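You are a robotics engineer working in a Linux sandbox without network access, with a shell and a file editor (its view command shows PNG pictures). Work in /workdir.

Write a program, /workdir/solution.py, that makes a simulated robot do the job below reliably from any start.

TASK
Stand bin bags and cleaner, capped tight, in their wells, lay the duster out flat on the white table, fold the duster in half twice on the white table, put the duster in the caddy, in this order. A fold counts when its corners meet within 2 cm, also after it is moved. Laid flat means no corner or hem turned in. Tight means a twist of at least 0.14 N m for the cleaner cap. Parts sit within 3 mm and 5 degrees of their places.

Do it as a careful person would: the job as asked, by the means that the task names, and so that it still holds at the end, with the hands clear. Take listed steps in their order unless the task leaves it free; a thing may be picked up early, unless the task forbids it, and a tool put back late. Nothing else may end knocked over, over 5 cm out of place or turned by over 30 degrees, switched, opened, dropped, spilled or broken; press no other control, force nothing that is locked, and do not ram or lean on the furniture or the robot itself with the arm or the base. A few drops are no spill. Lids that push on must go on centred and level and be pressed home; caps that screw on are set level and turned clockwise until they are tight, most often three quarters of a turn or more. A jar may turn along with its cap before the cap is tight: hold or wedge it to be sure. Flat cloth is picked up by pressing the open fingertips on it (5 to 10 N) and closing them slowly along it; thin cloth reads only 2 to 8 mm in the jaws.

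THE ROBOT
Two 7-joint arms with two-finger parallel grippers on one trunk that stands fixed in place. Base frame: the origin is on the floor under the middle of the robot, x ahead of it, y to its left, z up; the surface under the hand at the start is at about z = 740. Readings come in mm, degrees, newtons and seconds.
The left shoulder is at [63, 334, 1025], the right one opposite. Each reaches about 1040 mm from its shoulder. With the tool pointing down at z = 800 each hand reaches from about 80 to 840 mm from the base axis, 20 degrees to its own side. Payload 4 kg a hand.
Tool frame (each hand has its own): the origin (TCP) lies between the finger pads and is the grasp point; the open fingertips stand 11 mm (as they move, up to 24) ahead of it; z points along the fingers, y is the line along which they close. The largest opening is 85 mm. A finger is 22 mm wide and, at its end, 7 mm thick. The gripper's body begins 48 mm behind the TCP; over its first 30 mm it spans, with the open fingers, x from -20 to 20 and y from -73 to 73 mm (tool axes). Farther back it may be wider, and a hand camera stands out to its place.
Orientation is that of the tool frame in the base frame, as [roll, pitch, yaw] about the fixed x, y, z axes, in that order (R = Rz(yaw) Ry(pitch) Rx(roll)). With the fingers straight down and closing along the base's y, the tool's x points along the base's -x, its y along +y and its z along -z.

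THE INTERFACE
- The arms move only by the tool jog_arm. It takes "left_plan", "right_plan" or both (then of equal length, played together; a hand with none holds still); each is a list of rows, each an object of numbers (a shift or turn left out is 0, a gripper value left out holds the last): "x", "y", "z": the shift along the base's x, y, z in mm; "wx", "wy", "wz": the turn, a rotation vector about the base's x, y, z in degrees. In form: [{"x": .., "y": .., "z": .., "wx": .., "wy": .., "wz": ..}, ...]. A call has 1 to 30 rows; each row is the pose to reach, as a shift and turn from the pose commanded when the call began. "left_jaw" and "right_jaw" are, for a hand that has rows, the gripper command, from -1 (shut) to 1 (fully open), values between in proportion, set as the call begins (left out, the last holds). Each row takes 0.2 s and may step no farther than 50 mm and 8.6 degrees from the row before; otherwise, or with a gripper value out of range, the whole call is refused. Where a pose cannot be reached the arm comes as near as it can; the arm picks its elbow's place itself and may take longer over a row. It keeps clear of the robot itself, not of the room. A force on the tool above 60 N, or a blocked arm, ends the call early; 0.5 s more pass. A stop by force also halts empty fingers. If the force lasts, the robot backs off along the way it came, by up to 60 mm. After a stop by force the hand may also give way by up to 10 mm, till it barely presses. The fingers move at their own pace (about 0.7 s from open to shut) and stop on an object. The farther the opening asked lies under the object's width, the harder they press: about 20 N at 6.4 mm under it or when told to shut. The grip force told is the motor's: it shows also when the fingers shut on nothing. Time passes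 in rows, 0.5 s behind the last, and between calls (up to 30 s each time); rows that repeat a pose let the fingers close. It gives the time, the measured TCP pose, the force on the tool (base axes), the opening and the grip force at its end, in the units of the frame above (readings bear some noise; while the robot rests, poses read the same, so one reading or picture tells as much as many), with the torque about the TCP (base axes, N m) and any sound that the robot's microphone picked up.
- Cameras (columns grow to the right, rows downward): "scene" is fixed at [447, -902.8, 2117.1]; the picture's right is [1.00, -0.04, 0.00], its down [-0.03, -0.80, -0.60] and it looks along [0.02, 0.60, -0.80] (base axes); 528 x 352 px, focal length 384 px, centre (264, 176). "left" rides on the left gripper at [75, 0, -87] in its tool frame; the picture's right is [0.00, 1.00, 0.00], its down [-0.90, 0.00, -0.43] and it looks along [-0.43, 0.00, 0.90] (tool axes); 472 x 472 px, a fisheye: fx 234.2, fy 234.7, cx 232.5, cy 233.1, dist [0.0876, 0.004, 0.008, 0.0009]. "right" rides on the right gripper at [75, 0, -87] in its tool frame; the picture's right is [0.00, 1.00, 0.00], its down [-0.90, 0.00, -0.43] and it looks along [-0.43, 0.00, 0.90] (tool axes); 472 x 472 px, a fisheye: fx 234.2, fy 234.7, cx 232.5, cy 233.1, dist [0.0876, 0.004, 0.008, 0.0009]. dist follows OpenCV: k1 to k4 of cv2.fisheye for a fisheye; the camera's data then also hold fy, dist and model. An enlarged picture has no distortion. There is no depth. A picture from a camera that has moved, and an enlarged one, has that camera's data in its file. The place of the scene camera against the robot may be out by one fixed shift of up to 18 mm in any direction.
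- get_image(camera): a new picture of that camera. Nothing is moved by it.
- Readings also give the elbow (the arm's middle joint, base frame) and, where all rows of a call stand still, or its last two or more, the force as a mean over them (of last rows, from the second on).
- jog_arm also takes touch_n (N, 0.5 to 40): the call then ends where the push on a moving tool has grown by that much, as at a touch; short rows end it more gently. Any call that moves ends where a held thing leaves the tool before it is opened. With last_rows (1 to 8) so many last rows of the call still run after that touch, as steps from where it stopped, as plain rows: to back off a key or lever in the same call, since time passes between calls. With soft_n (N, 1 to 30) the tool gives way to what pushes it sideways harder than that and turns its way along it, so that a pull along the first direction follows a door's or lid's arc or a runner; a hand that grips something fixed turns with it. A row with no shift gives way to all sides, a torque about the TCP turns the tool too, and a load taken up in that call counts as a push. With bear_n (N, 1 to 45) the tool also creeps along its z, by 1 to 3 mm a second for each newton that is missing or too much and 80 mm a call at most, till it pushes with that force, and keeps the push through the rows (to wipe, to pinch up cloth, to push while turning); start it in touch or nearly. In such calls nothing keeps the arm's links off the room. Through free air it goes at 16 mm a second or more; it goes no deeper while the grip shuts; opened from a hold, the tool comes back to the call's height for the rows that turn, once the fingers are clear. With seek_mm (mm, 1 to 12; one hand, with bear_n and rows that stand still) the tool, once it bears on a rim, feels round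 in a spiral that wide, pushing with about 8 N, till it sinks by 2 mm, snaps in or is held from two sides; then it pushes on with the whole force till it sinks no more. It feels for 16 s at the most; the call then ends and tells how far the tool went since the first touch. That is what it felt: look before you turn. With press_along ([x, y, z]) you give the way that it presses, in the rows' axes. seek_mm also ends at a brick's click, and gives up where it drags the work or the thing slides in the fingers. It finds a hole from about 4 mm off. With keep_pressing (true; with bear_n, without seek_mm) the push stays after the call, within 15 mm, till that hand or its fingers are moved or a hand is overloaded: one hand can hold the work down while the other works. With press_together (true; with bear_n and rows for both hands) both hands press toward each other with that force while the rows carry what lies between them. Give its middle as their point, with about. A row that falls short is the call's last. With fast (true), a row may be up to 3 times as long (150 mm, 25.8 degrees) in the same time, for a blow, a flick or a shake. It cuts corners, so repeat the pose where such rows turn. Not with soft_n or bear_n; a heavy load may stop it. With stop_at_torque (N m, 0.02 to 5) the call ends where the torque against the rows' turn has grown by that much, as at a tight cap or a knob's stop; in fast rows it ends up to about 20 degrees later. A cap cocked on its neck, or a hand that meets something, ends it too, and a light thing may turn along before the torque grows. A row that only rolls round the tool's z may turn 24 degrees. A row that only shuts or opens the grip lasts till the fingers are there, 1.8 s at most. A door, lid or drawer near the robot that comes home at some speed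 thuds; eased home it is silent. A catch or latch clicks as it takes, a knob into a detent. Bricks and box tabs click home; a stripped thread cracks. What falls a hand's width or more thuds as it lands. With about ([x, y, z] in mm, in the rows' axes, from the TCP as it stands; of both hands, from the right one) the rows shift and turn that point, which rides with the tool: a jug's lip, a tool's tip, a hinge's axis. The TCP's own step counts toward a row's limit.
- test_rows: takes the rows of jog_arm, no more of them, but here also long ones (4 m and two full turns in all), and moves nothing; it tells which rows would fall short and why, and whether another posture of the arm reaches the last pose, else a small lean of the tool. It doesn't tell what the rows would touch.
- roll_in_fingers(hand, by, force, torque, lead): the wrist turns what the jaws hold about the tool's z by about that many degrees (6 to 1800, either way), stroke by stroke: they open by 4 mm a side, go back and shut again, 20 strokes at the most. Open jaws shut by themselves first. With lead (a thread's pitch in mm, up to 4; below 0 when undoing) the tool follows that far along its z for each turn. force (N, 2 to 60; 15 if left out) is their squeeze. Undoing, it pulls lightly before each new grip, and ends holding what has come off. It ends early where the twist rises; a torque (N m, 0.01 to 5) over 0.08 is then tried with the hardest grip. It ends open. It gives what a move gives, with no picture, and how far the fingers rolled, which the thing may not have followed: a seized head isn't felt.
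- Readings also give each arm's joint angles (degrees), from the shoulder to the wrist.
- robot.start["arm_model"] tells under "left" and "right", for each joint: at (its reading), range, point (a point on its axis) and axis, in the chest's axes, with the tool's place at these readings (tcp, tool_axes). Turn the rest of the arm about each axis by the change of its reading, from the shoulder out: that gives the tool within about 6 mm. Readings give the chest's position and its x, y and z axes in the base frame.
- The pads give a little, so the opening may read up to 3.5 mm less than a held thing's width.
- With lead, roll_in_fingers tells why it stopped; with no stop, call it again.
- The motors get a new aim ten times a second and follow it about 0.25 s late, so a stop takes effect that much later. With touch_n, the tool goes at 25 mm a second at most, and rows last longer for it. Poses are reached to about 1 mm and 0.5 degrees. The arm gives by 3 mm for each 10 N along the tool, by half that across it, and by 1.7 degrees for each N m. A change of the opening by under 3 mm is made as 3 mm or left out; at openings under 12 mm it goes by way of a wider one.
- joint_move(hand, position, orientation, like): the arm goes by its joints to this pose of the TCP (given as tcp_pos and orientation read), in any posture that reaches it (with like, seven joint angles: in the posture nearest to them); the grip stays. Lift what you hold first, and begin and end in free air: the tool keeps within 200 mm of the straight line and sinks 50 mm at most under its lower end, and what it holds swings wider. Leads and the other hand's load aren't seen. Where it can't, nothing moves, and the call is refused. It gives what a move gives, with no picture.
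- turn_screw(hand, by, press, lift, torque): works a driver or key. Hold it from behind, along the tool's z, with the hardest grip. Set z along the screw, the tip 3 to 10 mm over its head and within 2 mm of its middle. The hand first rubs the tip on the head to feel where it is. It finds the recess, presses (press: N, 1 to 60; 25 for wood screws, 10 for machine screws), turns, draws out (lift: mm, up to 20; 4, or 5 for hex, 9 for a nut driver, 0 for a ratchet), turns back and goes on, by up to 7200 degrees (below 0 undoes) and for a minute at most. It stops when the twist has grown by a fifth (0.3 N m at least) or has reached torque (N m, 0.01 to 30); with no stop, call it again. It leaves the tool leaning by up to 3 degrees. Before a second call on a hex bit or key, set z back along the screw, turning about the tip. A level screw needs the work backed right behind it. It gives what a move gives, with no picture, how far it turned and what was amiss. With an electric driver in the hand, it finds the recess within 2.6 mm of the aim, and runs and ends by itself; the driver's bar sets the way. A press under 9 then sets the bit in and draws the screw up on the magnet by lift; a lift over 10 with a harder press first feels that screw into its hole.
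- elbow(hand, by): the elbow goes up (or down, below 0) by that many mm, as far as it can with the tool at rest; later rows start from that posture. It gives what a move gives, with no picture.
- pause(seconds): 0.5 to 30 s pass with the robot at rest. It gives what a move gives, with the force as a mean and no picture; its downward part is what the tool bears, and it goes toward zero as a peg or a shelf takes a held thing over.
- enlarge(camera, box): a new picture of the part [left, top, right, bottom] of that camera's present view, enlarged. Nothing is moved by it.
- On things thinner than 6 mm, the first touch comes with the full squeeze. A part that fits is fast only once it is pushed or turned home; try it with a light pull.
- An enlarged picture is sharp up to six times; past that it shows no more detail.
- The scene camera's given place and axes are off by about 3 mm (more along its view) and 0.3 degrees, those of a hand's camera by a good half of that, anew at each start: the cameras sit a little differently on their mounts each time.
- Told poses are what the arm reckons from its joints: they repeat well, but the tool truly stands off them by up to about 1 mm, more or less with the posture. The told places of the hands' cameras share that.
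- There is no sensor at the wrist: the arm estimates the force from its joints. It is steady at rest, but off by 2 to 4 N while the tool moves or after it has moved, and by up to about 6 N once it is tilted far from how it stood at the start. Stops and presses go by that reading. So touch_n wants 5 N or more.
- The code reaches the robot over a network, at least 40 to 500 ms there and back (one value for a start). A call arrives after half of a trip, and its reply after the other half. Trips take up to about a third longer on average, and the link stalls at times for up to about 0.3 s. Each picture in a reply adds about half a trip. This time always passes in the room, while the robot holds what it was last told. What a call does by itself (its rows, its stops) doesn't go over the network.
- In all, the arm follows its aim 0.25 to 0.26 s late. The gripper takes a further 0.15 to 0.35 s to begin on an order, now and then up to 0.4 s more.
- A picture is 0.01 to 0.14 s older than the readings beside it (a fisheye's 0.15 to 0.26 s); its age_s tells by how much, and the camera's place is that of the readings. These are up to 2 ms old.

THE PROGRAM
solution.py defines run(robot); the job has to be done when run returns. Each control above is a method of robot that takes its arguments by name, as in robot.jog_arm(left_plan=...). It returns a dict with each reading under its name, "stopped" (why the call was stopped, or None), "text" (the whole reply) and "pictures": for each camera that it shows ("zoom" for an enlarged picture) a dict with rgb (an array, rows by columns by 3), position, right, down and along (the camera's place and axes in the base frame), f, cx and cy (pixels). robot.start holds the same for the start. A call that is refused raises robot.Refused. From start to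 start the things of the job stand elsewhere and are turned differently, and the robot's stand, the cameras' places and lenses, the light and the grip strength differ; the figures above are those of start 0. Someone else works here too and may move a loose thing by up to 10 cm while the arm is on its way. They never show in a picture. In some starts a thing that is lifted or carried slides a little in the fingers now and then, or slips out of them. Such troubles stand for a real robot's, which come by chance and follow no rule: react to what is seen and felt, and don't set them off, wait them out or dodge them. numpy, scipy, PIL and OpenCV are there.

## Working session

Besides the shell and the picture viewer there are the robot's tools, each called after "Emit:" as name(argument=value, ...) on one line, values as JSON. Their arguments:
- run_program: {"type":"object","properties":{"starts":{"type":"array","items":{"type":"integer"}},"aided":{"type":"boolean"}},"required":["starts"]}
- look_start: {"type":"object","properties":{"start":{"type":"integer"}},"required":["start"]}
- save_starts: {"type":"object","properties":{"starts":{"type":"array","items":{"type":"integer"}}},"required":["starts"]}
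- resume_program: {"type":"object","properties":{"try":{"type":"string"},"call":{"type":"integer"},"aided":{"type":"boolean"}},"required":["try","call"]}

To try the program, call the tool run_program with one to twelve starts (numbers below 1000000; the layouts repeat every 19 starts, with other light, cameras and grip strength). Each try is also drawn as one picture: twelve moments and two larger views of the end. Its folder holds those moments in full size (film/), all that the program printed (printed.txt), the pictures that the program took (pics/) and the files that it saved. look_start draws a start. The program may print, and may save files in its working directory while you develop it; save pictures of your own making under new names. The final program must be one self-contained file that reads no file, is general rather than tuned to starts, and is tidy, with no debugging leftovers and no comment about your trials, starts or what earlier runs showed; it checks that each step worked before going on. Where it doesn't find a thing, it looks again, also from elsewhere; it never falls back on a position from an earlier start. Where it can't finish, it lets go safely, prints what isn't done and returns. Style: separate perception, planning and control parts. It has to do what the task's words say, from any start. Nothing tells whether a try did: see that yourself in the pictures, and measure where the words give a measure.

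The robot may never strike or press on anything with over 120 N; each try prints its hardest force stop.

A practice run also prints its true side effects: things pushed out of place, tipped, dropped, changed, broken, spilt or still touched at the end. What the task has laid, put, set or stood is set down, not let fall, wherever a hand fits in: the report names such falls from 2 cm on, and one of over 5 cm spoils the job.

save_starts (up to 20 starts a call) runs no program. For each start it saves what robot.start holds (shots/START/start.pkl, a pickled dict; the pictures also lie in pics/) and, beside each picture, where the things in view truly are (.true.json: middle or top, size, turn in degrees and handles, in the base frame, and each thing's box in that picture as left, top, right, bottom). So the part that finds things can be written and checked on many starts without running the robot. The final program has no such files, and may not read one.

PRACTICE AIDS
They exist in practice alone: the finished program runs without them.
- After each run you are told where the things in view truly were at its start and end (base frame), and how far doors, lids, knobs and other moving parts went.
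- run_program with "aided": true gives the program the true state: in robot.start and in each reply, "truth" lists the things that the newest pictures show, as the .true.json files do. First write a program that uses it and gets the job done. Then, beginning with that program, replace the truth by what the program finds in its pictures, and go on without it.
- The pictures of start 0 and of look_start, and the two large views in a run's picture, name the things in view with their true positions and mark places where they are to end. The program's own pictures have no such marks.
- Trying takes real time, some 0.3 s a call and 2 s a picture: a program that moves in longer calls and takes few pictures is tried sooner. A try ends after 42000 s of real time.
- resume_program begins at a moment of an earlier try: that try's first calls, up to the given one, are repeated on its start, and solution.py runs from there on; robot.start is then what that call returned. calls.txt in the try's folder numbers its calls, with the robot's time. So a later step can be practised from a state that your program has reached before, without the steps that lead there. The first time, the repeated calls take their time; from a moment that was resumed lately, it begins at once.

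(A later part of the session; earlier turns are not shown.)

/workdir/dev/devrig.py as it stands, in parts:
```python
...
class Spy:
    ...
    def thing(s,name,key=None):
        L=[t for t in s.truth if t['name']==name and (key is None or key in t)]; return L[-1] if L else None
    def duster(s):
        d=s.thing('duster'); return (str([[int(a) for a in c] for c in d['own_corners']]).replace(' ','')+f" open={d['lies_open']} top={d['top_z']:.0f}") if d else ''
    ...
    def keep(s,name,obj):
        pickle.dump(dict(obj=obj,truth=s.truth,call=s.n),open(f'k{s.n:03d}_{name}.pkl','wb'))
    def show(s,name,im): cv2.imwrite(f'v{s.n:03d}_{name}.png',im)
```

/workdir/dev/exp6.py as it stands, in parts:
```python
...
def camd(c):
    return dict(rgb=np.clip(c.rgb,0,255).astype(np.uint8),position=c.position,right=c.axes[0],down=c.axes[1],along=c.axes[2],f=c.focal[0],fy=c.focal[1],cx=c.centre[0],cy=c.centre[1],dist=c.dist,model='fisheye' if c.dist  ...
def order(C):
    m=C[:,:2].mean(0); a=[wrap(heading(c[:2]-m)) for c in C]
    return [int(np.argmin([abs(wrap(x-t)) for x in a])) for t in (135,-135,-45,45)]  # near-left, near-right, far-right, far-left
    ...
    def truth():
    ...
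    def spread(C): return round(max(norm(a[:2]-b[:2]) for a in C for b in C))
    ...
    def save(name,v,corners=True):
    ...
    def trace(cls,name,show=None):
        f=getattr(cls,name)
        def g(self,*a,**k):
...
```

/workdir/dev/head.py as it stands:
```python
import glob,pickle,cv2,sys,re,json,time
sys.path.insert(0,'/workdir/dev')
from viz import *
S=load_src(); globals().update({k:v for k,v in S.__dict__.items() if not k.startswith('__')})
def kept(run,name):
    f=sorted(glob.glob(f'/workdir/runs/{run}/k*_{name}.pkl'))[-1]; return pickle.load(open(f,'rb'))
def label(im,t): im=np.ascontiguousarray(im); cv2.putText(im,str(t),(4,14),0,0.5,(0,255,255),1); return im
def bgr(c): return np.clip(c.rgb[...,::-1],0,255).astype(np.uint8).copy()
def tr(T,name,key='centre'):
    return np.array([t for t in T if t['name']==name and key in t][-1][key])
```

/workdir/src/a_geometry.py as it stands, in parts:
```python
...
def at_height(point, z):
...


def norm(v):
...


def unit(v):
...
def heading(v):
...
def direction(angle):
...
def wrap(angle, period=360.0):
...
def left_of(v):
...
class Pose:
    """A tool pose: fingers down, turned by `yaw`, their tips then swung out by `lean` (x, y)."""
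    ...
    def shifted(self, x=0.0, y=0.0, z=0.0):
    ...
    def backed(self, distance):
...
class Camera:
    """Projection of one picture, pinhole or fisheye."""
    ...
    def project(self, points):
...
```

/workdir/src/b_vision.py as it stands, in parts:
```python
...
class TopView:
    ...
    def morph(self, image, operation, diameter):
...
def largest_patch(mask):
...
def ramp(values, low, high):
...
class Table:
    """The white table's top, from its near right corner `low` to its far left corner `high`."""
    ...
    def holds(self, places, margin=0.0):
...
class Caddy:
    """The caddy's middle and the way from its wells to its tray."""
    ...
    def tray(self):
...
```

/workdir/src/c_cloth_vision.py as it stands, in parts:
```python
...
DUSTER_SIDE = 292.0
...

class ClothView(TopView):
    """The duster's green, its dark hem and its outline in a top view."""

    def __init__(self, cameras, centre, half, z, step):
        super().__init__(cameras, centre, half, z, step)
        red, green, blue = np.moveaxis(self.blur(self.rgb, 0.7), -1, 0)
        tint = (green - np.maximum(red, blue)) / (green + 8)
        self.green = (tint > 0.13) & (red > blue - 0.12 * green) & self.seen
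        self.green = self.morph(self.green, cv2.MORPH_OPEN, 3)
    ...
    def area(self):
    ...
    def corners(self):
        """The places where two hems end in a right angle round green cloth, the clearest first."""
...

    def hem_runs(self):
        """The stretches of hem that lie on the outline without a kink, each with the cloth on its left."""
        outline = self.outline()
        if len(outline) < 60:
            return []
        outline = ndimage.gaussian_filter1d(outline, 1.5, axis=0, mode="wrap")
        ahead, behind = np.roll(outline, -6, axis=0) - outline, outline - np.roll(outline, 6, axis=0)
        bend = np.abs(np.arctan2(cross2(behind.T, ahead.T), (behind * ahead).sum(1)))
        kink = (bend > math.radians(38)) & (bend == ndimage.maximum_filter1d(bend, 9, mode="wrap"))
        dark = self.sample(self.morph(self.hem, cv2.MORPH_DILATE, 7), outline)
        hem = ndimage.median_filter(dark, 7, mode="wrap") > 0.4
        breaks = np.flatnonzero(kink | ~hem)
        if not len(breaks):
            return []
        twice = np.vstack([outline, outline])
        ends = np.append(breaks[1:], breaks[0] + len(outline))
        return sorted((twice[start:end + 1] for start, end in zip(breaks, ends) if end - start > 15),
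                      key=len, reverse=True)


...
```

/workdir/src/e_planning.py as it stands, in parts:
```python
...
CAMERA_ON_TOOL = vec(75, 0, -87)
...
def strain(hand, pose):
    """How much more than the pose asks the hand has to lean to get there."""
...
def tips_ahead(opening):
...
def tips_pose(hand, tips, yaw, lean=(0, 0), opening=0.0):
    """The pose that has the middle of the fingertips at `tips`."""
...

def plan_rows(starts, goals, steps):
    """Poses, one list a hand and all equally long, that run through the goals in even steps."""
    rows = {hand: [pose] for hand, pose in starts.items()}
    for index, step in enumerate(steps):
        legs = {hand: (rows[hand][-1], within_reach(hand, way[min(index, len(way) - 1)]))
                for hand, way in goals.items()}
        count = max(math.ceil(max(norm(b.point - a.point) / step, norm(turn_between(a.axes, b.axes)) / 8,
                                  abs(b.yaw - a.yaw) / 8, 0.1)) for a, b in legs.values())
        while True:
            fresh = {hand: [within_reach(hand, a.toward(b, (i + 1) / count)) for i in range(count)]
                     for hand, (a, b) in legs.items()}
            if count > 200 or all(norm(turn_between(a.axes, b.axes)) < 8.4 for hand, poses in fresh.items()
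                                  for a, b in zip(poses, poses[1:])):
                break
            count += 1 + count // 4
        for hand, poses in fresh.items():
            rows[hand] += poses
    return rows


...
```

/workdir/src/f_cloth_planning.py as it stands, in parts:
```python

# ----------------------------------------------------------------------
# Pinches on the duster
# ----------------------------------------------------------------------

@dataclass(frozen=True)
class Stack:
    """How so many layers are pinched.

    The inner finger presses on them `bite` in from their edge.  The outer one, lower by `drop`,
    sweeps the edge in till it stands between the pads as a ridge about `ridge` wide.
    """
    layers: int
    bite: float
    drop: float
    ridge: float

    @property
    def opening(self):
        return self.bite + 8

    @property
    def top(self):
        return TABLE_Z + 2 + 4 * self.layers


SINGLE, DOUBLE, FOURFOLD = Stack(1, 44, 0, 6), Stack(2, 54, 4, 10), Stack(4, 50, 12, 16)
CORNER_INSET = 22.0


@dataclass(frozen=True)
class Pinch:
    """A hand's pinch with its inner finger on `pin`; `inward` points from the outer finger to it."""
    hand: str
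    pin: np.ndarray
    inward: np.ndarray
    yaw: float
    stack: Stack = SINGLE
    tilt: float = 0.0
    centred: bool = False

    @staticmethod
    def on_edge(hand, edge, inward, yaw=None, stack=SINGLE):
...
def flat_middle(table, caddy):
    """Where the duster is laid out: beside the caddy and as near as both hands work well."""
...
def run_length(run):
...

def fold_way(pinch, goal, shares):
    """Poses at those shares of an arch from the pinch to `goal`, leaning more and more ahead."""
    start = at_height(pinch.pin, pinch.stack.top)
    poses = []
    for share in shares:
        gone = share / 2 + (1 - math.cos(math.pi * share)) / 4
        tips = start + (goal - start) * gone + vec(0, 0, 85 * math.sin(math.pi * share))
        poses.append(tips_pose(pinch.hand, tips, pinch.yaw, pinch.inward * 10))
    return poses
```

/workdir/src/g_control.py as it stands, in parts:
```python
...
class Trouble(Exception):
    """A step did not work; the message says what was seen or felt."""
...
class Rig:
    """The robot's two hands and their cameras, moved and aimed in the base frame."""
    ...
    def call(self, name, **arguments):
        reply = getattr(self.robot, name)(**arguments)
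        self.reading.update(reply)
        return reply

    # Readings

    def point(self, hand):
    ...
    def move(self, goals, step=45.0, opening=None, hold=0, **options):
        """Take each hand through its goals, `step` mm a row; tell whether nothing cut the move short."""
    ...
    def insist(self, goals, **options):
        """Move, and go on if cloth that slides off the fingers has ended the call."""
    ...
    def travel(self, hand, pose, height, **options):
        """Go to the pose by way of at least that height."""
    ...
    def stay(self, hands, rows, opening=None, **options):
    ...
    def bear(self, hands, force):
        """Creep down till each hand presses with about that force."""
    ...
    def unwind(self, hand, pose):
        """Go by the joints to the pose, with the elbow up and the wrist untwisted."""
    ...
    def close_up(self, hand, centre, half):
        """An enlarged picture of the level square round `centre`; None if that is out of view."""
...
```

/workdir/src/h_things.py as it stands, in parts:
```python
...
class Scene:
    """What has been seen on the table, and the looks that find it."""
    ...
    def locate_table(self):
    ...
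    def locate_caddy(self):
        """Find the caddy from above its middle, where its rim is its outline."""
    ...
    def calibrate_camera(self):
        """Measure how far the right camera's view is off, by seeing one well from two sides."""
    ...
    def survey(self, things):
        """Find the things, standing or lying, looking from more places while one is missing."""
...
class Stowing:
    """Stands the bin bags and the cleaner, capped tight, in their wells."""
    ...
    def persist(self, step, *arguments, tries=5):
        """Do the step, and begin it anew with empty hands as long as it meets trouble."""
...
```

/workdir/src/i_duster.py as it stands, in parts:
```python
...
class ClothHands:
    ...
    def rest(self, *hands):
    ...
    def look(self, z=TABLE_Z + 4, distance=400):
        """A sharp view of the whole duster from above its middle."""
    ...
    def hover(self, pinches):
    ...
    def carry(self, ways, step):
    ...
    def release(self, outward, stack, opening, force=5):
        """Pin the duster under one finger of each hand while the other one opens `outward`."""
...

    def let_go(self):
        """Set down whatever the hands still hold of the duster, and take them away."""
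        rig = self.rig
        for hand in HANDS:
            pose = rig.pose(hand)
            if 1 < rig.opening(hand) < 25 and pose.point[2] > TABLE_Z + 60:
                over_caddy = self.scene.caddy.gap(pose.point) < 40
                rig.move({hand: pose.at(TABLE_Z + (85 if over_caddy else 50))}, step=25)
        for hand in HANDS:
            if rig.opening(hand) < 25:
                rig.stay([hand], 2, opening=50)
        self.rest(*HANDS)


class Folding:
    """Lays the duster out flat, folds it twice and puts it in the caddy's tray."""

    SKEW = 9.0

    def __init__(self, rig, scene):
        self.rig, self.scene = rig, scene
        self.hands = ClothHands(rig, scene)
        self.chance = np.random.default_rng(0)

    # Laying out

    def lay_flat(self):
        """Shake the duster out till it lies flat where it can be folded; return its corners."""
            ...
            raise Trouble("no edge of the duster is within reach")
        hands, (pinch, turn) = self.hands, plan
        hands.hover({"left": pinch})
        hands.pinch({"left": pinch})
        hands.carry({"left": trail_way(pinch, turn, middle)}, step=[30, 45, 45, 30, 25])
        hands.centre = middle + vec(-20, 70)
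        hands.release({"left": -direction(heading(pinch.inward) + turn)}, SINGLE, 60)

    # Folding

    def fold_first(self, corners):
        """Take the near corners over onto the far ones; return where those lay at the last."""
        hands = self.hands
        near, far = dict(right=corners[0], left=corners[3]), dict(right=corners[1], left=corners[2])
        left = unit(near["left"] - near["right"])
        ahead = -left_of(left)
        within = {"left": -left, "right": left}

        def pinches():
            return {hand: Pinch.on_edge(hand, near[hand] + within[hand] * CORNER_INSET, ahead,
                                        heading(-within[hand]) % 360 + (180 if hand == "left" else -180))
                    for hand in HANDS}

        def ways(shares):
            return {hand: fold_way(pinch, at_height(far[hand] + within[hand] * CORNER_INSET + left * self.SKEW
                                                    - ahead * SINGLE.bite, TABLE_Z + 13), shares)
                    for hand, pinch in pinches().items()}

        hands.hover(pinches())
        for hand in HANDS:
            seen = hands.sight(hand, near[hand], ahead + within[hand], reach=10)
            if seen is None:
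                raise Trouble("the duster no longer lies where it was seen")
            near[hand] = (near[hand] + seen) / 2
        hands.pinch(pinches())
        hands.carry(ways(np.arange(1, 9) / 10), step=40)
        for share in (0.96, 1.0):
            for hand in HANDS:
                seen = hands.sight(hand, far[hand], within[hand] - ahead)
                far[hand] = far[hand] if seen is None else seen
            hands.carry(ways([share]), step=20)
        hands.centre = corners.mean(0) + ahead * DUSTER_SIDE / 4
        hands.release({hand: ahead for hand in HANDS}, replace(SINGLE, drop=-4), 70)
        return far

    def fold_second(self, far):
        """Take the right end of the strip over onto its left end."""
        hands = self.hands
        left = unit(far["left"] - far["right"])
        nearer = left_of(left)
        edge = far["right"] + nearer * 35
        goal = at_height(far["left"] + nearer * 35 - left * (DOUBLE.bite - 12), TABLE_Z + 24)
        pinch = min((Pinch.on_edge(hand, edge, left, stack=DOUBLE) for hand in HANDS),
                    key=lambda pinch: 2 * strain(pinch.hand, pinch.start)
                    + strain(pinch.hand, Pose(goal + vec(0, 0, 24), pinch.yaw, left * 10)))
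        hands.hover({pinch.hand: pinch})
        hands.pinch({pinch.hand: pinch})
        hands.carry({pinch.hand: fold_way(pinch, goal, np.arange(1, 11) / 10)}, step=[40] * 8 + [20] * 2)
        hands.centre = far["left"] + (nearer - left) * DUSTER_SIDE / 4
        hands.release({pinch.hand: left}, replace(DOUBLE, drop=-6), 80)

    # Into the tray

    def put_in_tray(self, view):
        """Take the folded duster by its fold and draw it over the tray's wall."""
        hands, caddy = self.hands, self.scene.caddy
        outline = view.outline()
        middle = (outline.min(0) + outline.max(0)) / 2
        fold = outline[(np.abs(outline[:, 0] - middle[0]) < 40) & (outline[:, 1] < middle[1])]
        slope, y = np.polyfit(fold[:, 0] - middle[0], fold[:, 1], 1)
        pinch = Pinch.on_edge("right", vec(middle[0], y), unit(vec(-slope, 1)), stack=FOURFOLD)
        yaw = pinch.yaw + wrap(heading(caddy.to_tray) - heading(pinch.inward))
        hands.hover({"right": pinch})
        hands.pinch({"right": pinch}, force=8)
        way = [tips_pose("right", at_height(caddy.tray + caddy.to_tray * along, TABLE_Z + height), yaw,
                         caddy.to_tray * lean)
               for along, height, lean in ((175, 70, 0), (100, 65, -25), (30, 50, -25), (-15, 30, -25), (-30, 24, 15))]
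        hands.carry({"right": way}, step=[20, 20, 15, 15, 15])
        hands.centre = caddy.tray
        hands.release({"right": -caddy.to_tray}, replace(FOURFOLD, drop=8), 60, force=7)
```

```bash
cd /workdir; cp -r src tmp/src_before_fold; python3 - <<'EOF'
import re
def sub(f,a,b):
    s=open(f).read(); assert s.count(a)==1,(f,a,s.count(a)); open(f,'w').write(s.replace(a,b))

# ---- perception of the folded duster
sub('src/c_cloth_vision.py','''    def hem_runs(self):''','''    def folded(self):
        """The duster's outline, taken as a rectangle with its open edges to the robot and to the sides."""
        outline = self.outline()
        left = direction(90 + wrap(cv2.minAreaRect(outline.astype(np.float32))[2], 90))
        ahead = -left_of(left)
        x = outline @ ahead
        ends = []
        for side in (left, -left):
            y = outline @ side
            behind, within = x - x.min(), y.max() - y
            near_edge = x[(behind < 40) & (within > 15) & (within < 60)]
            side_edge = y[(within < 40) & (behind > 15) & (behind < 70)]
            ends.append(ahead * np.median(np.append(near_edge, x.min()))
                        + side * np.median(np.append(side_edge, y.max())))
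        return Folded(*ends, left, vec(np.ptp(x), np.ptp(outline @ left)), self.area)

    def corner_tips(self, near, outward):
        """Of the corners stacked near there: the uppermost one's tip, and the tips that stand out most."""
        faces = self.morph(self.green & (self.hem < 0.3) & self.mask, cv2.MORPH_OPEN, 2.5)
        tips = []
        for region, turn in ((largest_patch(faces), 0), (faces, -28), (faces, 0), (faces, 28)):
            places = self.place(np.argwhere(region))
            nearness = np.maximum(np.linalg.norm(places - near, axis=1) - 55, 0)
            reach = places @ direction(heading(outward) + turn) - 2 * nearness
            tips.append(places[reach > reach.max() - 0.7].mean(0) + unit(outward) * 4)
        return np.array(tips)

    def hem_runs(self):''')
sub('src/c_cloth_vision.py','''class ClothView(TopView):''','''@dataclass
class Folded:
    """The folded duster: the two ends of its near edge, the way along that edge, its size and its area."""
    left_end: np.ndarray
    right_end: np.ndarray
    left: np.ndarray
    size: np.ndarray
    area: float

    @property
    def ahead(self):
        return -left_of(self.left)

    @property
    def middle(self):
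        return (self.left_end + self.right_end + self.ahead * self.size[0]) / 2


class ClothView(TopView):''')

# ---- planning
s=open('src/f_cloth_planning.py').read()
s=s[:s.index('def fold_way(')]+'''# ----------------------------------------------------------------------
# Ways of the two folds and into the tray
# ----------------------------------------------------------------------

RIDGE = Stack(1, 36, 0, 6)
RIDGE_SKEW = 2.5
SECOND_FOLD_OVERSHOOT = 11.0
OVERHANG = 28.0


def ridge_pinches(corners):
    """Pinches on both ends of the flat duster's middle line.

    The line is a little askew, so that the lower layer gets the extra length
    which it needs to go round the upper one in the second fold.
    """
    ends = {"left": (corners[2] + corners[3]) / 2, "right": (corners[0] + corners[1]) / 2}
    left = unit(ends["left"] - ends["right"])
    ahead = -left_of(left)
    return {hand: Pinch(hand, ends[hand] - side * (left * 12 + ahead * RIDGE_SKEW), ahead,
                        heading(left) + 90 + 90 * side, RIDGE, centred=True)
            for hand, side in zip(HANDS, (1, -1))}


def strip_edge(table, caddy):
    """Where the middle of the open edge is to lie after the first fold."""
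    return vec(max(table.low[0] + 70, 380), flat_middle(table, caddy)[1] + 40)


def ridge_ways(pinches, edge):
    """Lift the middle line till both halves hang together, then lay them down with their ends at `edge`."""
    start = (pinches["left"].pin + pinches["right"].pin) / 2
    chord = pinches["left"].pin - pinches["right"].pin
    turn = wrap(90 - heading(chord))
    ways = {}
    for (hand, pinch), side in zip(pinches.items(), (1, -1)):
        lifted = pinch.pin + (edge - start) * vec(0, 0.4)
        ways[hand] = [tips_pose(hand, at_height(lifted, TABLE_Z + 160), pinch.yaw)]
        for along, height, lean in ((-54, 150, 25), (-54, 128, 25), (-4, 105, 25), (46, 75, 25), (86, 40, 25),
                                    (116, 12, 25), (126, 10, 0)):
            tips = at_height(edge + vec(along, side * norm(chord) / 2), TABLE_Z + height)
            ways[hand].append(tips_pose(hand, tips, pinch.yaw + turn, (-lean, 0)))
    return ways


def end_pinch(strip):
    return Pinch.on_edge("left", strip.right_end + strip.ahead * 60, strip.left, stack=DOUBLE)


def flip_way(pinch, strip):
    """An arch from the strip's right end to its left one, on which the hand turns that end over."""
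    start = at_height(pinch.pin, DOUBLE.top)
    goal = at_height(strip.left_end + strip.ahead * 60 + strip.left * (SECOND_FOLD_OVERSHOOT - DOUBLE.bite),
                     TABLE_Z + 29)
    way = []
    for share in np.arange(1, 11) / 10:
        gone = share / 2 + (1 - math.cos(math.pi * share)) / 4
        tips = start + (goal - start) * gone + vec(0, 0, 85 * math.sin(math.pi * share))
        way.append(tips_pose(pinch.hand, tips, pinch.yaw, strip.left * -60 * ramp(share, 0.2, 0.8)))
    return way


def overhang_place(table):
    """Where the folded duster's open corner stands out over the table's near edge, for the left hand."""
    return vec(table.low[0] - OVERHANG, 370)


CLAMP_HEADING = -75.0


def clamp_pose(tips, lean, turn=0.0, roll=0.0):
    """The left hand, reaching in from the left with one finger over the other till it is rolled."""
    way = CLAMP_HEADING + turn
    return Pose(tips, way + 270 + roll, direction(way) * lean).backed(tips_ahead(0))


def tray_way(clamped, caddy):
    """Lift the duster by its corners till it hangs, take it over the tray and lay it down, drawing it along."""
    way = [clamp_pose(at_height(clamped + vec(x, y), TABLE_Z + height), lean, roll=roll)
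           for x, y, height, lean, roll in ((3, 0, 30, 66, 8), (22, -8, 80, 60, 27), (50, -25, 130, 54, 44),
                                            (80, -45, 225, 48, 55))]
    turn = heading(caddy.to_tray) - 90
    return way + [clamp_pose(at_height(caddy.place(x - 60, y + 62), TABLE_Z + height), lean, turn, roll)
                  for x, y, height, lean, roll in ((115, -48, 225, 48, 55), (115, -48, 170, 48, 55),
                                                   (98, -38, 138, 48, 50), (68, -22, 106, 48, 41),
                                                   (38, -10, 78, 53, 27), (12, -2, 52, 55, 11), (0, 0, 38, 55, 0))]
'''
open('src/f_cloth_planning.py','w').write(s)

sub('src/e_planning.py','''def plan_rows(''','''def slanting_view(target, azimuth, elevation, height=170.0):
    """A pose whose camera sees `target` from that side, with the fingers out of the way."""
    eye = target + np.append(direction(azimuth) / math.tan(math.radians(elevation)), 1) * height
    pose = Pose(eye, azimuth + 90, direction(azimuth) * -15)
    return replace(pose, point=eye - pose.axes @ CAMERA_ON_TOOL)


def plan_rows(''')

sub('src/g_control.py','''        reply = getattr(self.robot, name)(**arguments)
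''','''        try:
            reply = getattr(self.robot, name)(**arguments)
        except self.robot.Refused as refusal:
            raise Trouble(f"the robot refused {name} ({refusal})") from refusal
''')

s=open('src/i_duster.py').read()
s=s.replace('''    SKEW = 9.0

''','')
s=s[:s.index('    # Folding\n')]+'''    # Folding

    def fold_first(self, corners):
        """Lift the duster by its middle line and lay it down double; return the strip that this makes."""
        hands, pinches = self.hands, ridge_pinches(corners)
        edge = strip_edge(self.scene.table, self.scene.caddy)
        hands.hover(pinches)
        hands.pinch(pinches)
        hands.carry(ridge_ways(pinches, edge), step=[25, 25] + [18] * 6)
        hands.centre = edge + vec(DUSTER_SIDE / 4, 0)
        hands.release({hand: vec(1, 0) for hand in HANDS}, RIDGE, 50)
        return self.inspect(2, TABLE_Z)

    def fold_second(self, strip):
        """Turn the strip's right end over onto its left one; return the pack that this makes."""
        hands, pinch = self.hands, end_pinch(strip)
        hands.hover({"left": pinch})
        hands.pinch({"left": pinch})
        hands.carry({"left": flip_way(pinch, strip)}, step=[40] * 8 + [20] * 2)
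        hands.centre = strip.left_end + (strip.ahead - strip.left) * DUSTER_SIDE / 4
        hands.slip_out(26, strip.left * 65)
        return self.inspect(4, TABLE_Z)

    def inspect(self, layers, floor_z):
        view = self.hands.look(floor_z + 4 * layers, 400 if layers == 2 else 300)
        return view.folded()

    # Into the tray

    def put_in_tray(self, pack):
        """Take the pack by its four corners at the table's edge and lay it in the tray."""
        hands, scene = self.hands, self.scene
        scene.locate_caddy()
        clamped = self._clamp(self._slide_to_edge(pack))
        hands.carry({"left": tray_way(clamped, scene.caddy)}, step=[20] * 4 + [35, 20] + [15] * 5)
        hands.centre = scene.caddy.tray
        hands.slip_out(36, unit(self.rig.pose("left").lean) * -52)
        return self.inspect(4, CADDY_FLOOR_Z)

    def _slide_to_edge(self, pack):
        """Slide the pack till its open corner overhangs; return how far to the left its open side then lies."""
        hands = self.hands
        shift = overhang_place(self.scene.table) - pack.left_end
        goal, depth = pack.middle + shift, pack.size[0]
        for _ in range(3):
            hands.push(pack.middle, shift)
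            hands.centre = goal
            pack = self.inspect(4, TABLE_Z)
            shift = goal - pack.middle - vec(pack.size[0] - depth, 0) / 2
            if abs(shift[0]) < 7 and abs(shift[1]) < 30:
                return pack.left_end[1]
        raise Trouble("the folded duster did not slide to the table's edge")

    def _clamp(self, side_y):
        """Shut the left hand on the overhanging corner from above and below; return where it holds."""
        rig, inward = self.rig, direction(CLAMP_HEADING)
        place = vec(self.scene.table.low[0] - 17, side_y - 36)
        grip = clamp_pose(at_height(place, TABLE_Z + 9), 68)
        before = grip.shifted(*inward * -65, -6)
        rig.move({"left": [replace(before.shifted(z=130), lean=grip.lean * 0.6), before.shifted(z=60), before]},
                 opening=76, hold=1)
        if not rig.move({"left": grip.shifted(z=-6)}, step=12, hold=1, touch_n=10):
            rig.move({"left": before})
            raise Trouble("the left hand met something at the table's edge")
        rig.move({"left": grip}, opening=44, hold=1)
        rig.stay(["left"], 3, opening=0)
        if not 6 < rig.opening("left") < 20:
            rig.stay(["left"], 2, opening=76)
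            rig.move({"left": before})
            raise Trouble("the left hand did not close on the duster's corners")
        return place
'''
s=s.replace('''    def let_go(self):''','''    def slip_out(self, opening, way):
        """Open the left hand a little and draw it level out from under what it held."""
        rig = self.rig
        rig.move({"left": rig.pose("left").shifted(z=7)}, opening=opening, hold=2)
        rig.insist({"left": rig.pose("left").shifted(*way, 7)}, step=9)
        rig.insist({"left": rig.pose("left").shifted(*way * 0.4, 90)})

    def push(self, place, shift, force=5, opening=60):
        """Press the left hand's fingertips on the folded duster at that place and slide it along."""
        rig = self.rig

        def over(share, z):
            return tips_pose("left", at_height(place + shift * share, z), 180.0, opening=opening)

        self.rest("right")
        rig.travel("left", over(0, TABLE_Z + 55), CLEAR_Z, opening=opening)
        rig.move({"left": over(0, TABLE_Z + 28)}, step=10)
        rig.bear(["left"], force)
        z = rig.pose("left").backed(-tips_ahead(opening)).point[2]
        rig.move({"left": [over(share, z) for share in (0.04, 0.25, 0.5, 0.75, 0.96, 1)]}, step=14,
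                 bear_n=force, press_along=[0, 0, -1])
        rig.insist({"left": [rig.pose("left").shifted(z=rise) for rise in (15, 100)]}, step=[8, 40])

    def let_go(self):''')
open('src/i_duster.py','w').write(s)
EOF
cat > dev/job.py <<'EOF'
rig=Rig(spy)
ids=[0,1,2,3]
def set_ids():
    global ids
    o=order(truth()); ids=[o[3],o[0],o[1],o[2]]
def layers():
    C=truth()[ids]; return ' '.join(f'({c[0]-C[0,0]:.0f},{c[1]-C[0,1]:.0f},z{c[2]-740:.0f})' for c in C)+f' spread {spread(C)} top {spy.thing("duster")["top_z"]-740:.0f} c1 {C[0,:2].round()}'
def pairs():
    C=truth()[ids]; f=lambda a,b:f'({a[0]-b[0]:.0f},{a[1]-b[1]:.0f},z{a[2]-740:.0f})'
    return 'left '+f(C[1],C[0])+' right '+f(C[2],C[3])+f' c1 {C[0,:2].round()} c4 {C[3,:2].round()}'
def looked(a,v):
    save('look',v); return f'area {v.area/DUSTER_SIDE**2:.2f} runs {[round(run_length(r)) for r in v.hem_runs()]} corners {len(v.corners)}'
trace(ClothHands,'look',looked)
trace(ClothHands,'pinch',lambda a,r:{h:(p.pin.round().tolist(),round(heading(p.inward)),round(p.yaw),p.stack.layers,rig.opening(h)) for h,p in a[0].items()})
trace(ClothHands,'carry'); trace(ClothHands,'release')
trace(Folding,'_spread',lambda a,r:f'span {a[0].span:.0f} side {a[0].side} turn {a[0].turn:.0f}'); trace(Folding,'_trail')
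trace(Folding,'_slide_to_edge',lambda a,r:(round(r),layers())); trace(Folding,'_clamp',lambda a,r:(rig.opening('left'),layers()))
def snap(name,cam='scene',box=None):
    p=spy.enlarge(camera=cam,box=box)['pictures']['zoom'] if box else spy.get_image(camera=cam)['pictures'][cam]
    spy.show(name,np.ascontiguousarray(p['rgb'][...,::-1]))
def scene_zoom(name,point,half=45):
    c=Camera(spy.get_image(camera='scene')['pictures']['scene']); u,v=c.project(point)
    snap(name,'scene',[int(u-half),int(v-half),int(u+half),int(v+half)])
def variant(options):
    import fcntl
    with open('/workdir/tmp/counter','r+') as f:
        fcntl.flock(f,fcntl.LOCK_EX); n=int(f.read() or 0); f.seek(0); f.write(str(n+1)); f.truncate()
    o=options[n%len(options)]; spy.say('VARIANT',o); return o
def slant(name,corner,floor,views=((105,40),(135,82))):
    cams=[]; t=at_height(corner,floor+10); hands.rest('right')
    for az,el in views:
        rig.travel('left',slanting_view(t,az,el),900,opening=85,hold=2); c=rig.close_up('left',t,48)
        if c: cams.append(c)
    spy.keep(name,([camd(c) for c in cams],corner,floor,ids)); ims=[]
    for c in cams:
        im=np.ascontiguousarray(np.clip(c.rgb*1.2,0,255).astype(np.uint8)[...,::-1])
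        for p in c.project(truth()): cv2.circle(im,tuple(int(a) for a in p),2,(0,0,255),-1)
        ims.append(cv2.resize(im,None,fx=330/im.shape[0],fy=330/im.shape[0]))
    spy.show(name,np.hstack(ims))
def rigid():
    for h in HANDS: rig.unwind(h,REST[h])
    sc.locate_table(); sc.locate_caddy(); sc.calibrate_camera(); sc.survey([ROLL,BOTTLE,CAP])
    st=Stowing(rig,sc); st.persist(st.stand_in_well,ROLL,SMALL_WELL); st.persist(st.cap_cleaner); st.persist(st.stand_in_well,CAPPED,LARGE_WELL)
    spy.say('RIGID',sc.table,sc.caddy,rig.camera_error)
def fmt(f): return f'ends {f.left_end.round()} {f.right_end.round()} turn {heading(f.left)-90:.1f} size {f.size.round()} area {f.area/DUSTER_SIDE**2:.3f}'
sc=Scene(rig)
EOF
cat > tmp/trials.py <<'EOF'
exec(open('/workdir/dev/job.py').read())
rigid()
fo=Folding(rig,sc); hands=fo.hands
c=fo.lay_flat(); set_ids(); spy.say('FLAT',ids,(c-truth()[[ids[2],ids[3],ids[0],ids[1]],:2]).round(1).tolist(),spy.duster())
s=fo.fold_first(c); spy.say('FOLD1',pairs(),fmt(s)); slant('strip',s.left_end,TABLE_Z)
p=fo.fold_second(s); spy.say('FOLD2',layers(),fmt(p)); slant('pack',p.left_end,TABLE_Z)
t=fo.put_in_tray(p); spy.say('TRAY',layers(),fmt(t),sc.caddy); slant('tray',t.left_end,CADDY_FLOOR_Z,((105,48),(135,82)))
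hands.rest(*HANDS)
EOF
python3 - <<'EOF'
exec(open('/workdir/dev/head.py').read())
for xt in (490,590,690):
  for yt in (-60,90):
    table=Table(vec(xt-290,yt-600),vec(xt+290,yt+600)); caddy=Caddy(vec(xt-20,yt-310),vec(0,1))
    m=flat_middle(table,caddy); C=m+146*vec((-1,-1),(1,-1),(1,1),(-1,1))
    P=ridge_pinches(C); e=strip_edge(table,caddy); W=ridge_ways(P,e)
    print(xt,yt,'ridge',{h:[w.lean.round().tolist() for w in W[h]][::3] for h in W})
    s=Folded(e+vec(0,146),e-vec(0,146),vec(0,1),vec(146,292),0); p=end_pinch(s)
    print('   flip',round(p.yaw),strain('left',p.start),[w.lean.round().tolist() for w in flip_way(p,s)][::3])
    pl=vec(table.low[0]-17,334); g=clamp_pose(at_height(pl,749),68)
    print('   clamp',strain('left',g),[round(strain('left',w)) for w in tray_way(pl,caddy)], 'view',strain('left',slanting_view(at_height(caddy.tray+vec(-82,63),754),105,48)))
EOF
```

```text
490 -60 ridge {'left': [[0.0, 0.0], [-25.0, 0.0], [-25.0, 0.0]], 'right': [[0.0, 0.0], [-25.0, 0.0], [-25.0, 0.0]]}
   flip 180 0.0 [[0.0, -0.0], [0.0, -20.0], [0.0, -50.0], [0.0, -60.0]]
   clamp 0.0 [0, 0, 0, 0, 0, 0, 0, 0, 0, 0, 0] view 0.0
490 90 ridge {'left': [[0.0, 0.0], [-25.0, 0.0], [-25.0, 0.0]], 'right': [[0.0, 0.0], [-25.0, 0.0], [-25.0, 0.0]]}
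   flip 180 0.0 [[0.0, -0.0], [0.0, -20.0], [0.0, -50.0], [0.0, -60.0]]
   clamp 0.0 [0, 0, 0, 0, 0, 0, 0, 0, 0, 0, 0] view 0.0
590 -60 ridge {'left': [[0.0, 0.0], [-25.0, 0.0], [-25.0, 0.0]], 'right': [[0.0, 0.0], [-25.0, 0.0], [-25.0, 0.0]]}
   flip 180 0.0 [[0.0, -0.0], [0.0, -20.0], [0.0, -50.0], [0.0, -60.0]]
   clamp 0.0 [0, 0, 0, 0, 0, 0, 0, 0, 0, 0, 0] view 0.0
590 90 ridge {'left': [[0.0, 0.0], [-25.0, 0.0], [-25.0, 0.0]], 'right': [[0.0, 0.0], [-25.0, 0.0], [-25.0, 0.0]]}
   flip 180 0.0 [[0.0, -0.0], [0.0, -20.0], [0.0, -50.0], [0.0, -60.0]]
   clamp 0.0 [0, 0, 0, 0, 0, 0, 0, 0, 0, 0, 0] view 0.0
690 -60 ridge {'left': [[0.0, 0.0], [-25.0, 0.0], [-25.0, 0.0]], 'right': [[0.0, 0.0], [-25.0, 0.0], [-25.0, 0.0]]}
   flip 180 0.0 [[0.0, -0.0], [0.0, -20.0], [0.0, -50.0], [0.0, -60.0]]
   clamp 0.0 [0, 0, 0, 0, 10, 8, 3, 0, 0, 0, 0] view 0.0
690 90 ridge {'left': [[0.0, 0.0], [-25.0, 0.0], [-25.0, 0.0]], 'right': [[0.0, 0.0], [-25.0, 0.0], [-18.0, 4.0]]}
   flip 180 0.0 [[0.0, -0.0], [0.0, -20.0], [0.0, -50.0], [0.0, -60.0]]
   clamp 0.0 [0, 0, 0, 0, 0, 0, 0, 0, 0, 0, 0] view 0.0
```

Emit:
run_program(starts=[0,3,4,5,9,10,12,16], aided=true)

```text
start 0: the program ran to its end; ended at 1613 s after 901 calls; force stops 0; side effects: none; picture: runs/066_start0/film.png
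truly, at the start (base frame, mm): cleaner bottle middle [416.0, -391.0, 810.0], turned 164.0 degrees; bin bag roll middle [462.0, -21.0, 800.0], turned -177.0 degrees; cleaner cap middle [428.0, -115.0, 750.0], turned 123.0 degrees; duster middle [631.0, 435.0, 761.0], its own corners [[515.0, 393.0, 761.0], [624.0, 345.0, 748.0], [640.0, 396.0, 794.0], [670.0, 582.0, 743.0]], 31% lying open; white table top [640.0, 90.0, 740.0], turned -90.0 degrees; caddy top [620.0, -180.0, 744.0], turned -90.0 degrees; caddy middle [620.0, -220.0, 762.0], turned -90.0 degrees
truly, at the end (base frame, mm): cleaner bottle middle [670.0, -333.0, 814.0], turned 17.0 degrees; bin bag roll middle [566.0, -332.0, 804.0], turned 48.0 degrees; cleaner cap middle [670.0, -333.0, 881.0], turned -54.0 degrees; duster middle [622.0, -190.0, 760.0], its own corners [[553.0, -122.0, 769.0], [550.0, -142.0, 778.0], [552.0, -125.0, 747.0], [548.0, -126.0, 751.0]], 26% lying open; white table top [640.0, 90.0, 740.0], turned -90.0 degrees; caddy top [620.0, -180.0, 744.0], turned -90.0 degrees; caddy middle [620.0, -220.0, 762.0], turned -90.0 degrees; rag middle [570.0, -679.0, 752.0], its own corners [[525.0, -614.0, 743.0], [520.0, -626.0, 749.0], [498.0, -631.0, 743.0], [512.0, -619.0, 758.0]], 31% lying open

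start 3: the program ran to its end; ended at 711 s after 378 calls; force stops 0; side effects: none; picture: runs/066_start3/film.png
truly, at the start (base frame, mm): cleaner bottle middle [306.0, -490.0, 810.0], turned -30.0 degrees; bin bag roll middle [300.0, -104.0, 800.0], turned 133.0 degrees; cleaner cap middle [272.0, -233.0, 750.0], turned 137.0 degrees; duster middle [369.0, 335.0, 761.0], its own corners [[269.0, 266.0, 758.0], [385.0, 249.0, 749.0], [390.0, 304.0, 790.0], [366.0, 487.0, 743.0]], 32% lying open; white table top [490.0, 40.0, 740.0], turned -90.0 degrees; caddy top [470.0, -230.0, 744.0], turned -90.0 degrees; caddy middle [470.0, -270.0, 762.0], turned -90.0 degrees
truly, at the end (base frame, mm): cleaner bottle middle [518.0, -382.0, 814.0], turned -166.0 degrees; bin bag roll middle [413.0, -382.0, 804.0], turned -2.0 degrees; cleaner cap middle [518.0, -382.0, 881.0], turned -29.0 degrees; duster middle [233.0, 297.0, 756.0], its own corners [[167.0, 366.0, 767.0], [170.0, 363.0, 740.0], [214.0, 351.0, 743.0], [169.0, 355.0, 775.0]], 26% lying open; white table top [490.0, 40.0, 740.0], turned -90.0 degrees; caddy top [470.0, -230.0, 744.0], turned -90.0 degrees; caddy middle [469.0, -270.0, 762.0], turned -90.0 degrees; order thirteen bag middle [610.0, -700.0, 868.0], turned -87.0 degrees; rag middle [420.0, -729.0, 752.0], its own corners [[375.0, -664.0, 743.0], [370.0, -675.0, 749.0], [348.0, -680.0, 743.0], [362.0, -669.0, 758.0]], 31% lying open

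start 4: the program ran to its end; ended at 649 s after 381 calls; force stops 0; side effects: none; picture: runs/066_start4/film.png
truly, at the start (base frame, mm): cleaner bottle middle [441.0, -301.0, 810.0], turned -83.0 degrees; bin bag roll middle [455.0, -72.0, 800.0], turned -163.0 degrees; cleaner cap middle [479.0, -210.0, 750.0], turned 174.0 degrees; duster middle [691.0, 376.0, 760.0], its own corners [[586.0, 439.0, 751.0], [661.0, 276.0, 745.0], [685.0, 309.0, 791.0], [766.0, 504.0, 743.0]], 33% lying open; white table top [690.0, 40.0, 740.0], turned -90.0 degrees; caddy top [670.0, -230.0, 744.0], turned -90.0 degrees; caddy middle [670.0, -270.0, 762.0], turned -90.0 degrees
truly, at the end (base frame, mm): cleaner bottle middle [720.0, -382.0, 814.0], turned 155.0 degrees; bin bag roll middle [614.0, -382.0, 804.0], turned 80.0 degrees; cleaner cap middle [720.0, -382.0, 881.0], turned 37.0 degrees; duster middle [671.0, -238.0, 759.0], its own corners [[596.0, -179.0, 756.0], [596.0, -174.0, 768.0], [603.0, -192.0, 777.0], [601.0, -186.0, 748.0]], 26% lying open; white table top [690.0, 40.0, 740.0], turned -90.0 degrees; caddy top [670.0, -230.0, 744.0], turned -90.0 degrees; caddy middle [670.0, -270.0, 762.0], turned -90.0 degrees

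start 5: the program ran to its end; ended at 702 s after 405 calls; force stops 0; side effects: none; picture: runs/066_start5/film.png
truly, at the start (base frame, mm): cleaner bottle middle [438.0, -538.0, 810.0], turned -85.0 degrees; bin bag roll middle [459.0, -314.0, 800.0], turned -133.0 degrees; cleaner cap middle [410.0, -116.0, 750.0], turned -6.0 degrees; duster middle [589.0, 292.0, 761.0], its own corners [[483.0, 233.0, 760.0], [598.0, 205.0, 748.0], [610.0, 256.0, 786.0], [594.0, 445.0, 743.0]], 31% lying open; white table top [640.0, -60.0, 740.0], turned -90.0 degrees; caddy top [620.0, -330.0, 744.0], turned -90.0 degrees; rag middle [571.0, -829.0, 752.0], its own corners [[525.0, -764.0, 743.0], [520.0, -775.0, 749.0], [498.0, -780.0, 743.0], [513.0, -769.0, 758.0]], 31% lying open
truly, at the end (base frame, mm): cleaner bottle middle [670.0, -482.0, 814.0], turned 169.0 degrees; bin bag roll middle [565.0, -482.0, 804.0], turned 138.0 degrees; cleaner cap middle [670.0, -482.0, 881.0], turned -122.0 degrees; duster middle [621.0, -339.0, 761.0], its own corners [[552.0, -270.0, 775.0], [552.0, -294.0, 784.0], [553.0, -282.0, 755.0], [548.0, -281.0, 760.0]], 26% lying open; white table top [640.0, -60.0, 740.0], turned -90.0 degrees; caddy top [620.0, -330.0, 744.0], turned -90.0 degrees; caddy middle [620.0, -370.0, 762.0], turned -90.0 degrees

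start 9: the program ran to its end; ended at 791 s after 439 calls; force stops 0; side effects: none; picture: runs/066_start9/film.png
truly, at the start (base frame, mm): cleaner bottle middle [403.0, -579.0, 810.0], turned 79.0 degrees; bin bag roll middle [461.0, -120.0, 800.0], turned 59.0 degrees; cleaner cap middle [396.0, -468.0, 750.0], turned 100.0 degrees; duster middle [528.0, 334.0, 760.0], its own corners [[417.0, 393.0, 757.0], [498.0, 238.0, 746.0], [514.0, 267.0, 793.0], [601.0, 467.0, 743.0]], 33% lying open; white table top [590.0, -60.0, 740.0], turned -90.0 degrees; caddy top [570.0, -330.0, 744.0], turned -90.0 degrees; caddy middle [570.0, -370.0, 762.0], turned -90.0 degrees
truly, at the end (base frame, mm): cleaner bottle middle [620.0, -481.0, 814.0], turned -42.0 degrees; bin bag roll middle [516.0, -482.0, 804.0], turned -62.0 degrees; cleaner cap middle [620.0, -482.0, 881.0], turned -51.0 degrees; duster middle [575.0, -330.0, 760.0], its own corners [[492.0, -270.0, 764.0], [499.0, -287.0, 773.0], [508.0, -278.0, 747.0], [496.0, -277.0, 751.0]], 26% lying open; white table top [590.0, -60.0, 740.0], turned -90.0 degrees; caddy top [570.0, -330.0, 744.0], turned -90.0 degrees; caddy middle [570.0, -370.0, 762.0], turned -90.0 degrees

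start 10: the program ran to its end; ended at 951 s after 497 calls; force stops 0; side effects: none; picture: runs/066_start10/film.png
truly, at the start (base frame, mm): cleaner bottle middle [284.0, -452.0, 810.0], turned 132.0 degrees; bin bag roll middle [322.0, -329.0, 800.0], turned 83.0 degrees; cleaner cap middle [278.0, -383.0, 750.0], turned -91.0 degrees; duster middle [409.0, 298.0, 760.0], its own corners [[290.0, 342.0, 756.0], [389.0, 195.0, 745.0], [408.0, 231.0, 793.0], [471.0, 434.0, 743.0]], 33% lying open; white table top [490.0, -60.0, 740.0], turned -90.0 degrees; caddy top [470.0, -330.0, 744.0], turned -90.0 degrees; rag middle [421.0, -829.0, 752.0], its own corners [[375.0, -764.0, 743.0], [370.0, -775.0, 749.0], [348.0, -780.0, 743.0], [363.0, -769.0, 758.0]], 31% lying open; order thirteen bag middle [610.0, -800.0, 868.0], turned -87.0 degrees; order fifteen bag middle [610.0, -925.0, 868.0], turned -85.0 degrees
truly, at the end (base frame, mm): cleaner bottle middle [520.0, -481.0, 814.0], turned 11.0 degrees; bin bag roll middle [415.0, -481.0, 804.0], turned -7.0 degrees; cleaner cap middle [520.0, -481.0, 881.0], turned 164.0 degrees; duster middle [242.0, 290.0, 754.0], its own corners [[179.0, 352.0, 732.0], [170.0, 355.0, 738.0], [174.0, 368.0, 759.0], [172.0, 326.0, 757.0]], 26% lying open; white table top [490.0, -60.0, 740.0], turned -90.0 degrees; caddy top [470.0, -330.0, 744.0], turned -90.0 degrees; caddy middle [470.0, -370.0, 762.0], turned -90.0 degrees
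truly, parts that move: door lever turns from 0 (shut) to 40 (open) degrees: -0 at the start, -0 to -0 on the way, -0 at the end

start 12: the program ran to its end; ended at 701 s after 401 calls; force stops 0; side effects: none; picture: runs/066_start12/film.png
truly, at the start (base frame, mm): cleaner bottle middle [398.0, -344.0, 810.0], turned -108.0 degrees; bin bag roll middle [400.0, -181.0, 800.0], turned -63.0 degrees; cleaner cap middle [348.0, -14.0, 750.0], turned -37.0 degrees; duster middle [588.0, 366.0, 760.0], its own corners [[500.0, 450.0, 756.0], [539.0, 275.0, 745.0], [567.0, 303.0, 794.0], [682.0, 480.0, 743.0]], 34% lying open; white table top [590.0, 90.0, 740.0], turned -90.0 degrees; caddy top [570.0, -180.0, 744.0], turned -90.0 degrees; caddy middle [570.0, -220.0, 762.0], turned -90.0 degrees
truly, at the end (base frame, mm): cleaner bottle middle [620.0, -332.0, 814.0], turned 108.0 degrees; bin bag roll middle [515.0, -331.0, 804.0], turned 171.0 degrees; cleaner cap middle [620.0, -332.0, 881.0], turned 122.0 degrees; duster middle [584.0, -189.0, 765.0], its own corners [[507.0, -118.0, 762.0], [674.0, -222.0, 755.0], [500.0, -126.0, 747.0], [495.0, -130.0, 752.0]], 28% lying open; white table top [590.0, 90.0, 740.0], turned -90.0 degrees; caddy top [570.0, -180.0, 744.0], turned -90.0 degrees; caddy middle [570.0, -220.0, 762.0], turned -90.0 degrees; rag middle [520.0, -679.0, 752.0], its own corners [[475.0, -614.0, 743.0], [470.0, -626.0, 749.0], [448.0, -631.0, 743.0], [462.0, -619.0, 758.0]], 31% lying open; order thirteen bag middle [710.0, -650.0, 868.0], turned -87.0 degrees

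start 16: the program ran to its end; ended at 993 s after 543 calls; force stops 2, the hardest at 67 N; side effects: none; picture: runs/066_start16/film.png
truly, at the start (base frame, mm): cleaner bottle middle [455.0, -404.0, 810.0], turned 114.0 degrees; bin bag roll middle [439.0, -482.0, 800.0], turned -100.0 degrees; cleaner cap middle [469.0, -298.0, 750.0], turned 47.0 degrees; duster middle [671.0, 268.0, 761.0], its own corners [[555.0, 311.0, 751.0], [660.0, 167.0, 745.0], [661.0, 194.0, 791.0], [730.0, 406.0, 743.0]], 32% lying open; white table top [690.0, -10.0, 740.0], turned -90.0 degrees; caddy top [670.0, -280.0, 744.0], turned -90.0 degrees; caddy middle [670.0, -320.0, 762.0], turned -90.0 degrees
truly, at the end (base frame, mm): cleaner bottle middle [719.0, -432.0, 814.0], turned -21.0 degrees; bin bag roll middle [614.0, -432.0, 804.0], turned -114.0 degrees; cleaner cap middle [719.0, -432.0, 881.0], turned -103.0 degrees; duster middle [673.0, -283.0, 762.0], its own corners [[598.0, -218.0, 774.0], [602.0, -237.0, 779.0], [598.0, -230.0, 756.0], [589.0, -239.0, 759.0]], 26% lying open; white table top [690.0, -10.0, 740.0], turned -90.0 degrees; caddy top [670.0, -280.0, 744.0], turned -90.0 degrees; caddy middle [669.0, -320.0, 762.0], turned -90.0 degrees
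```

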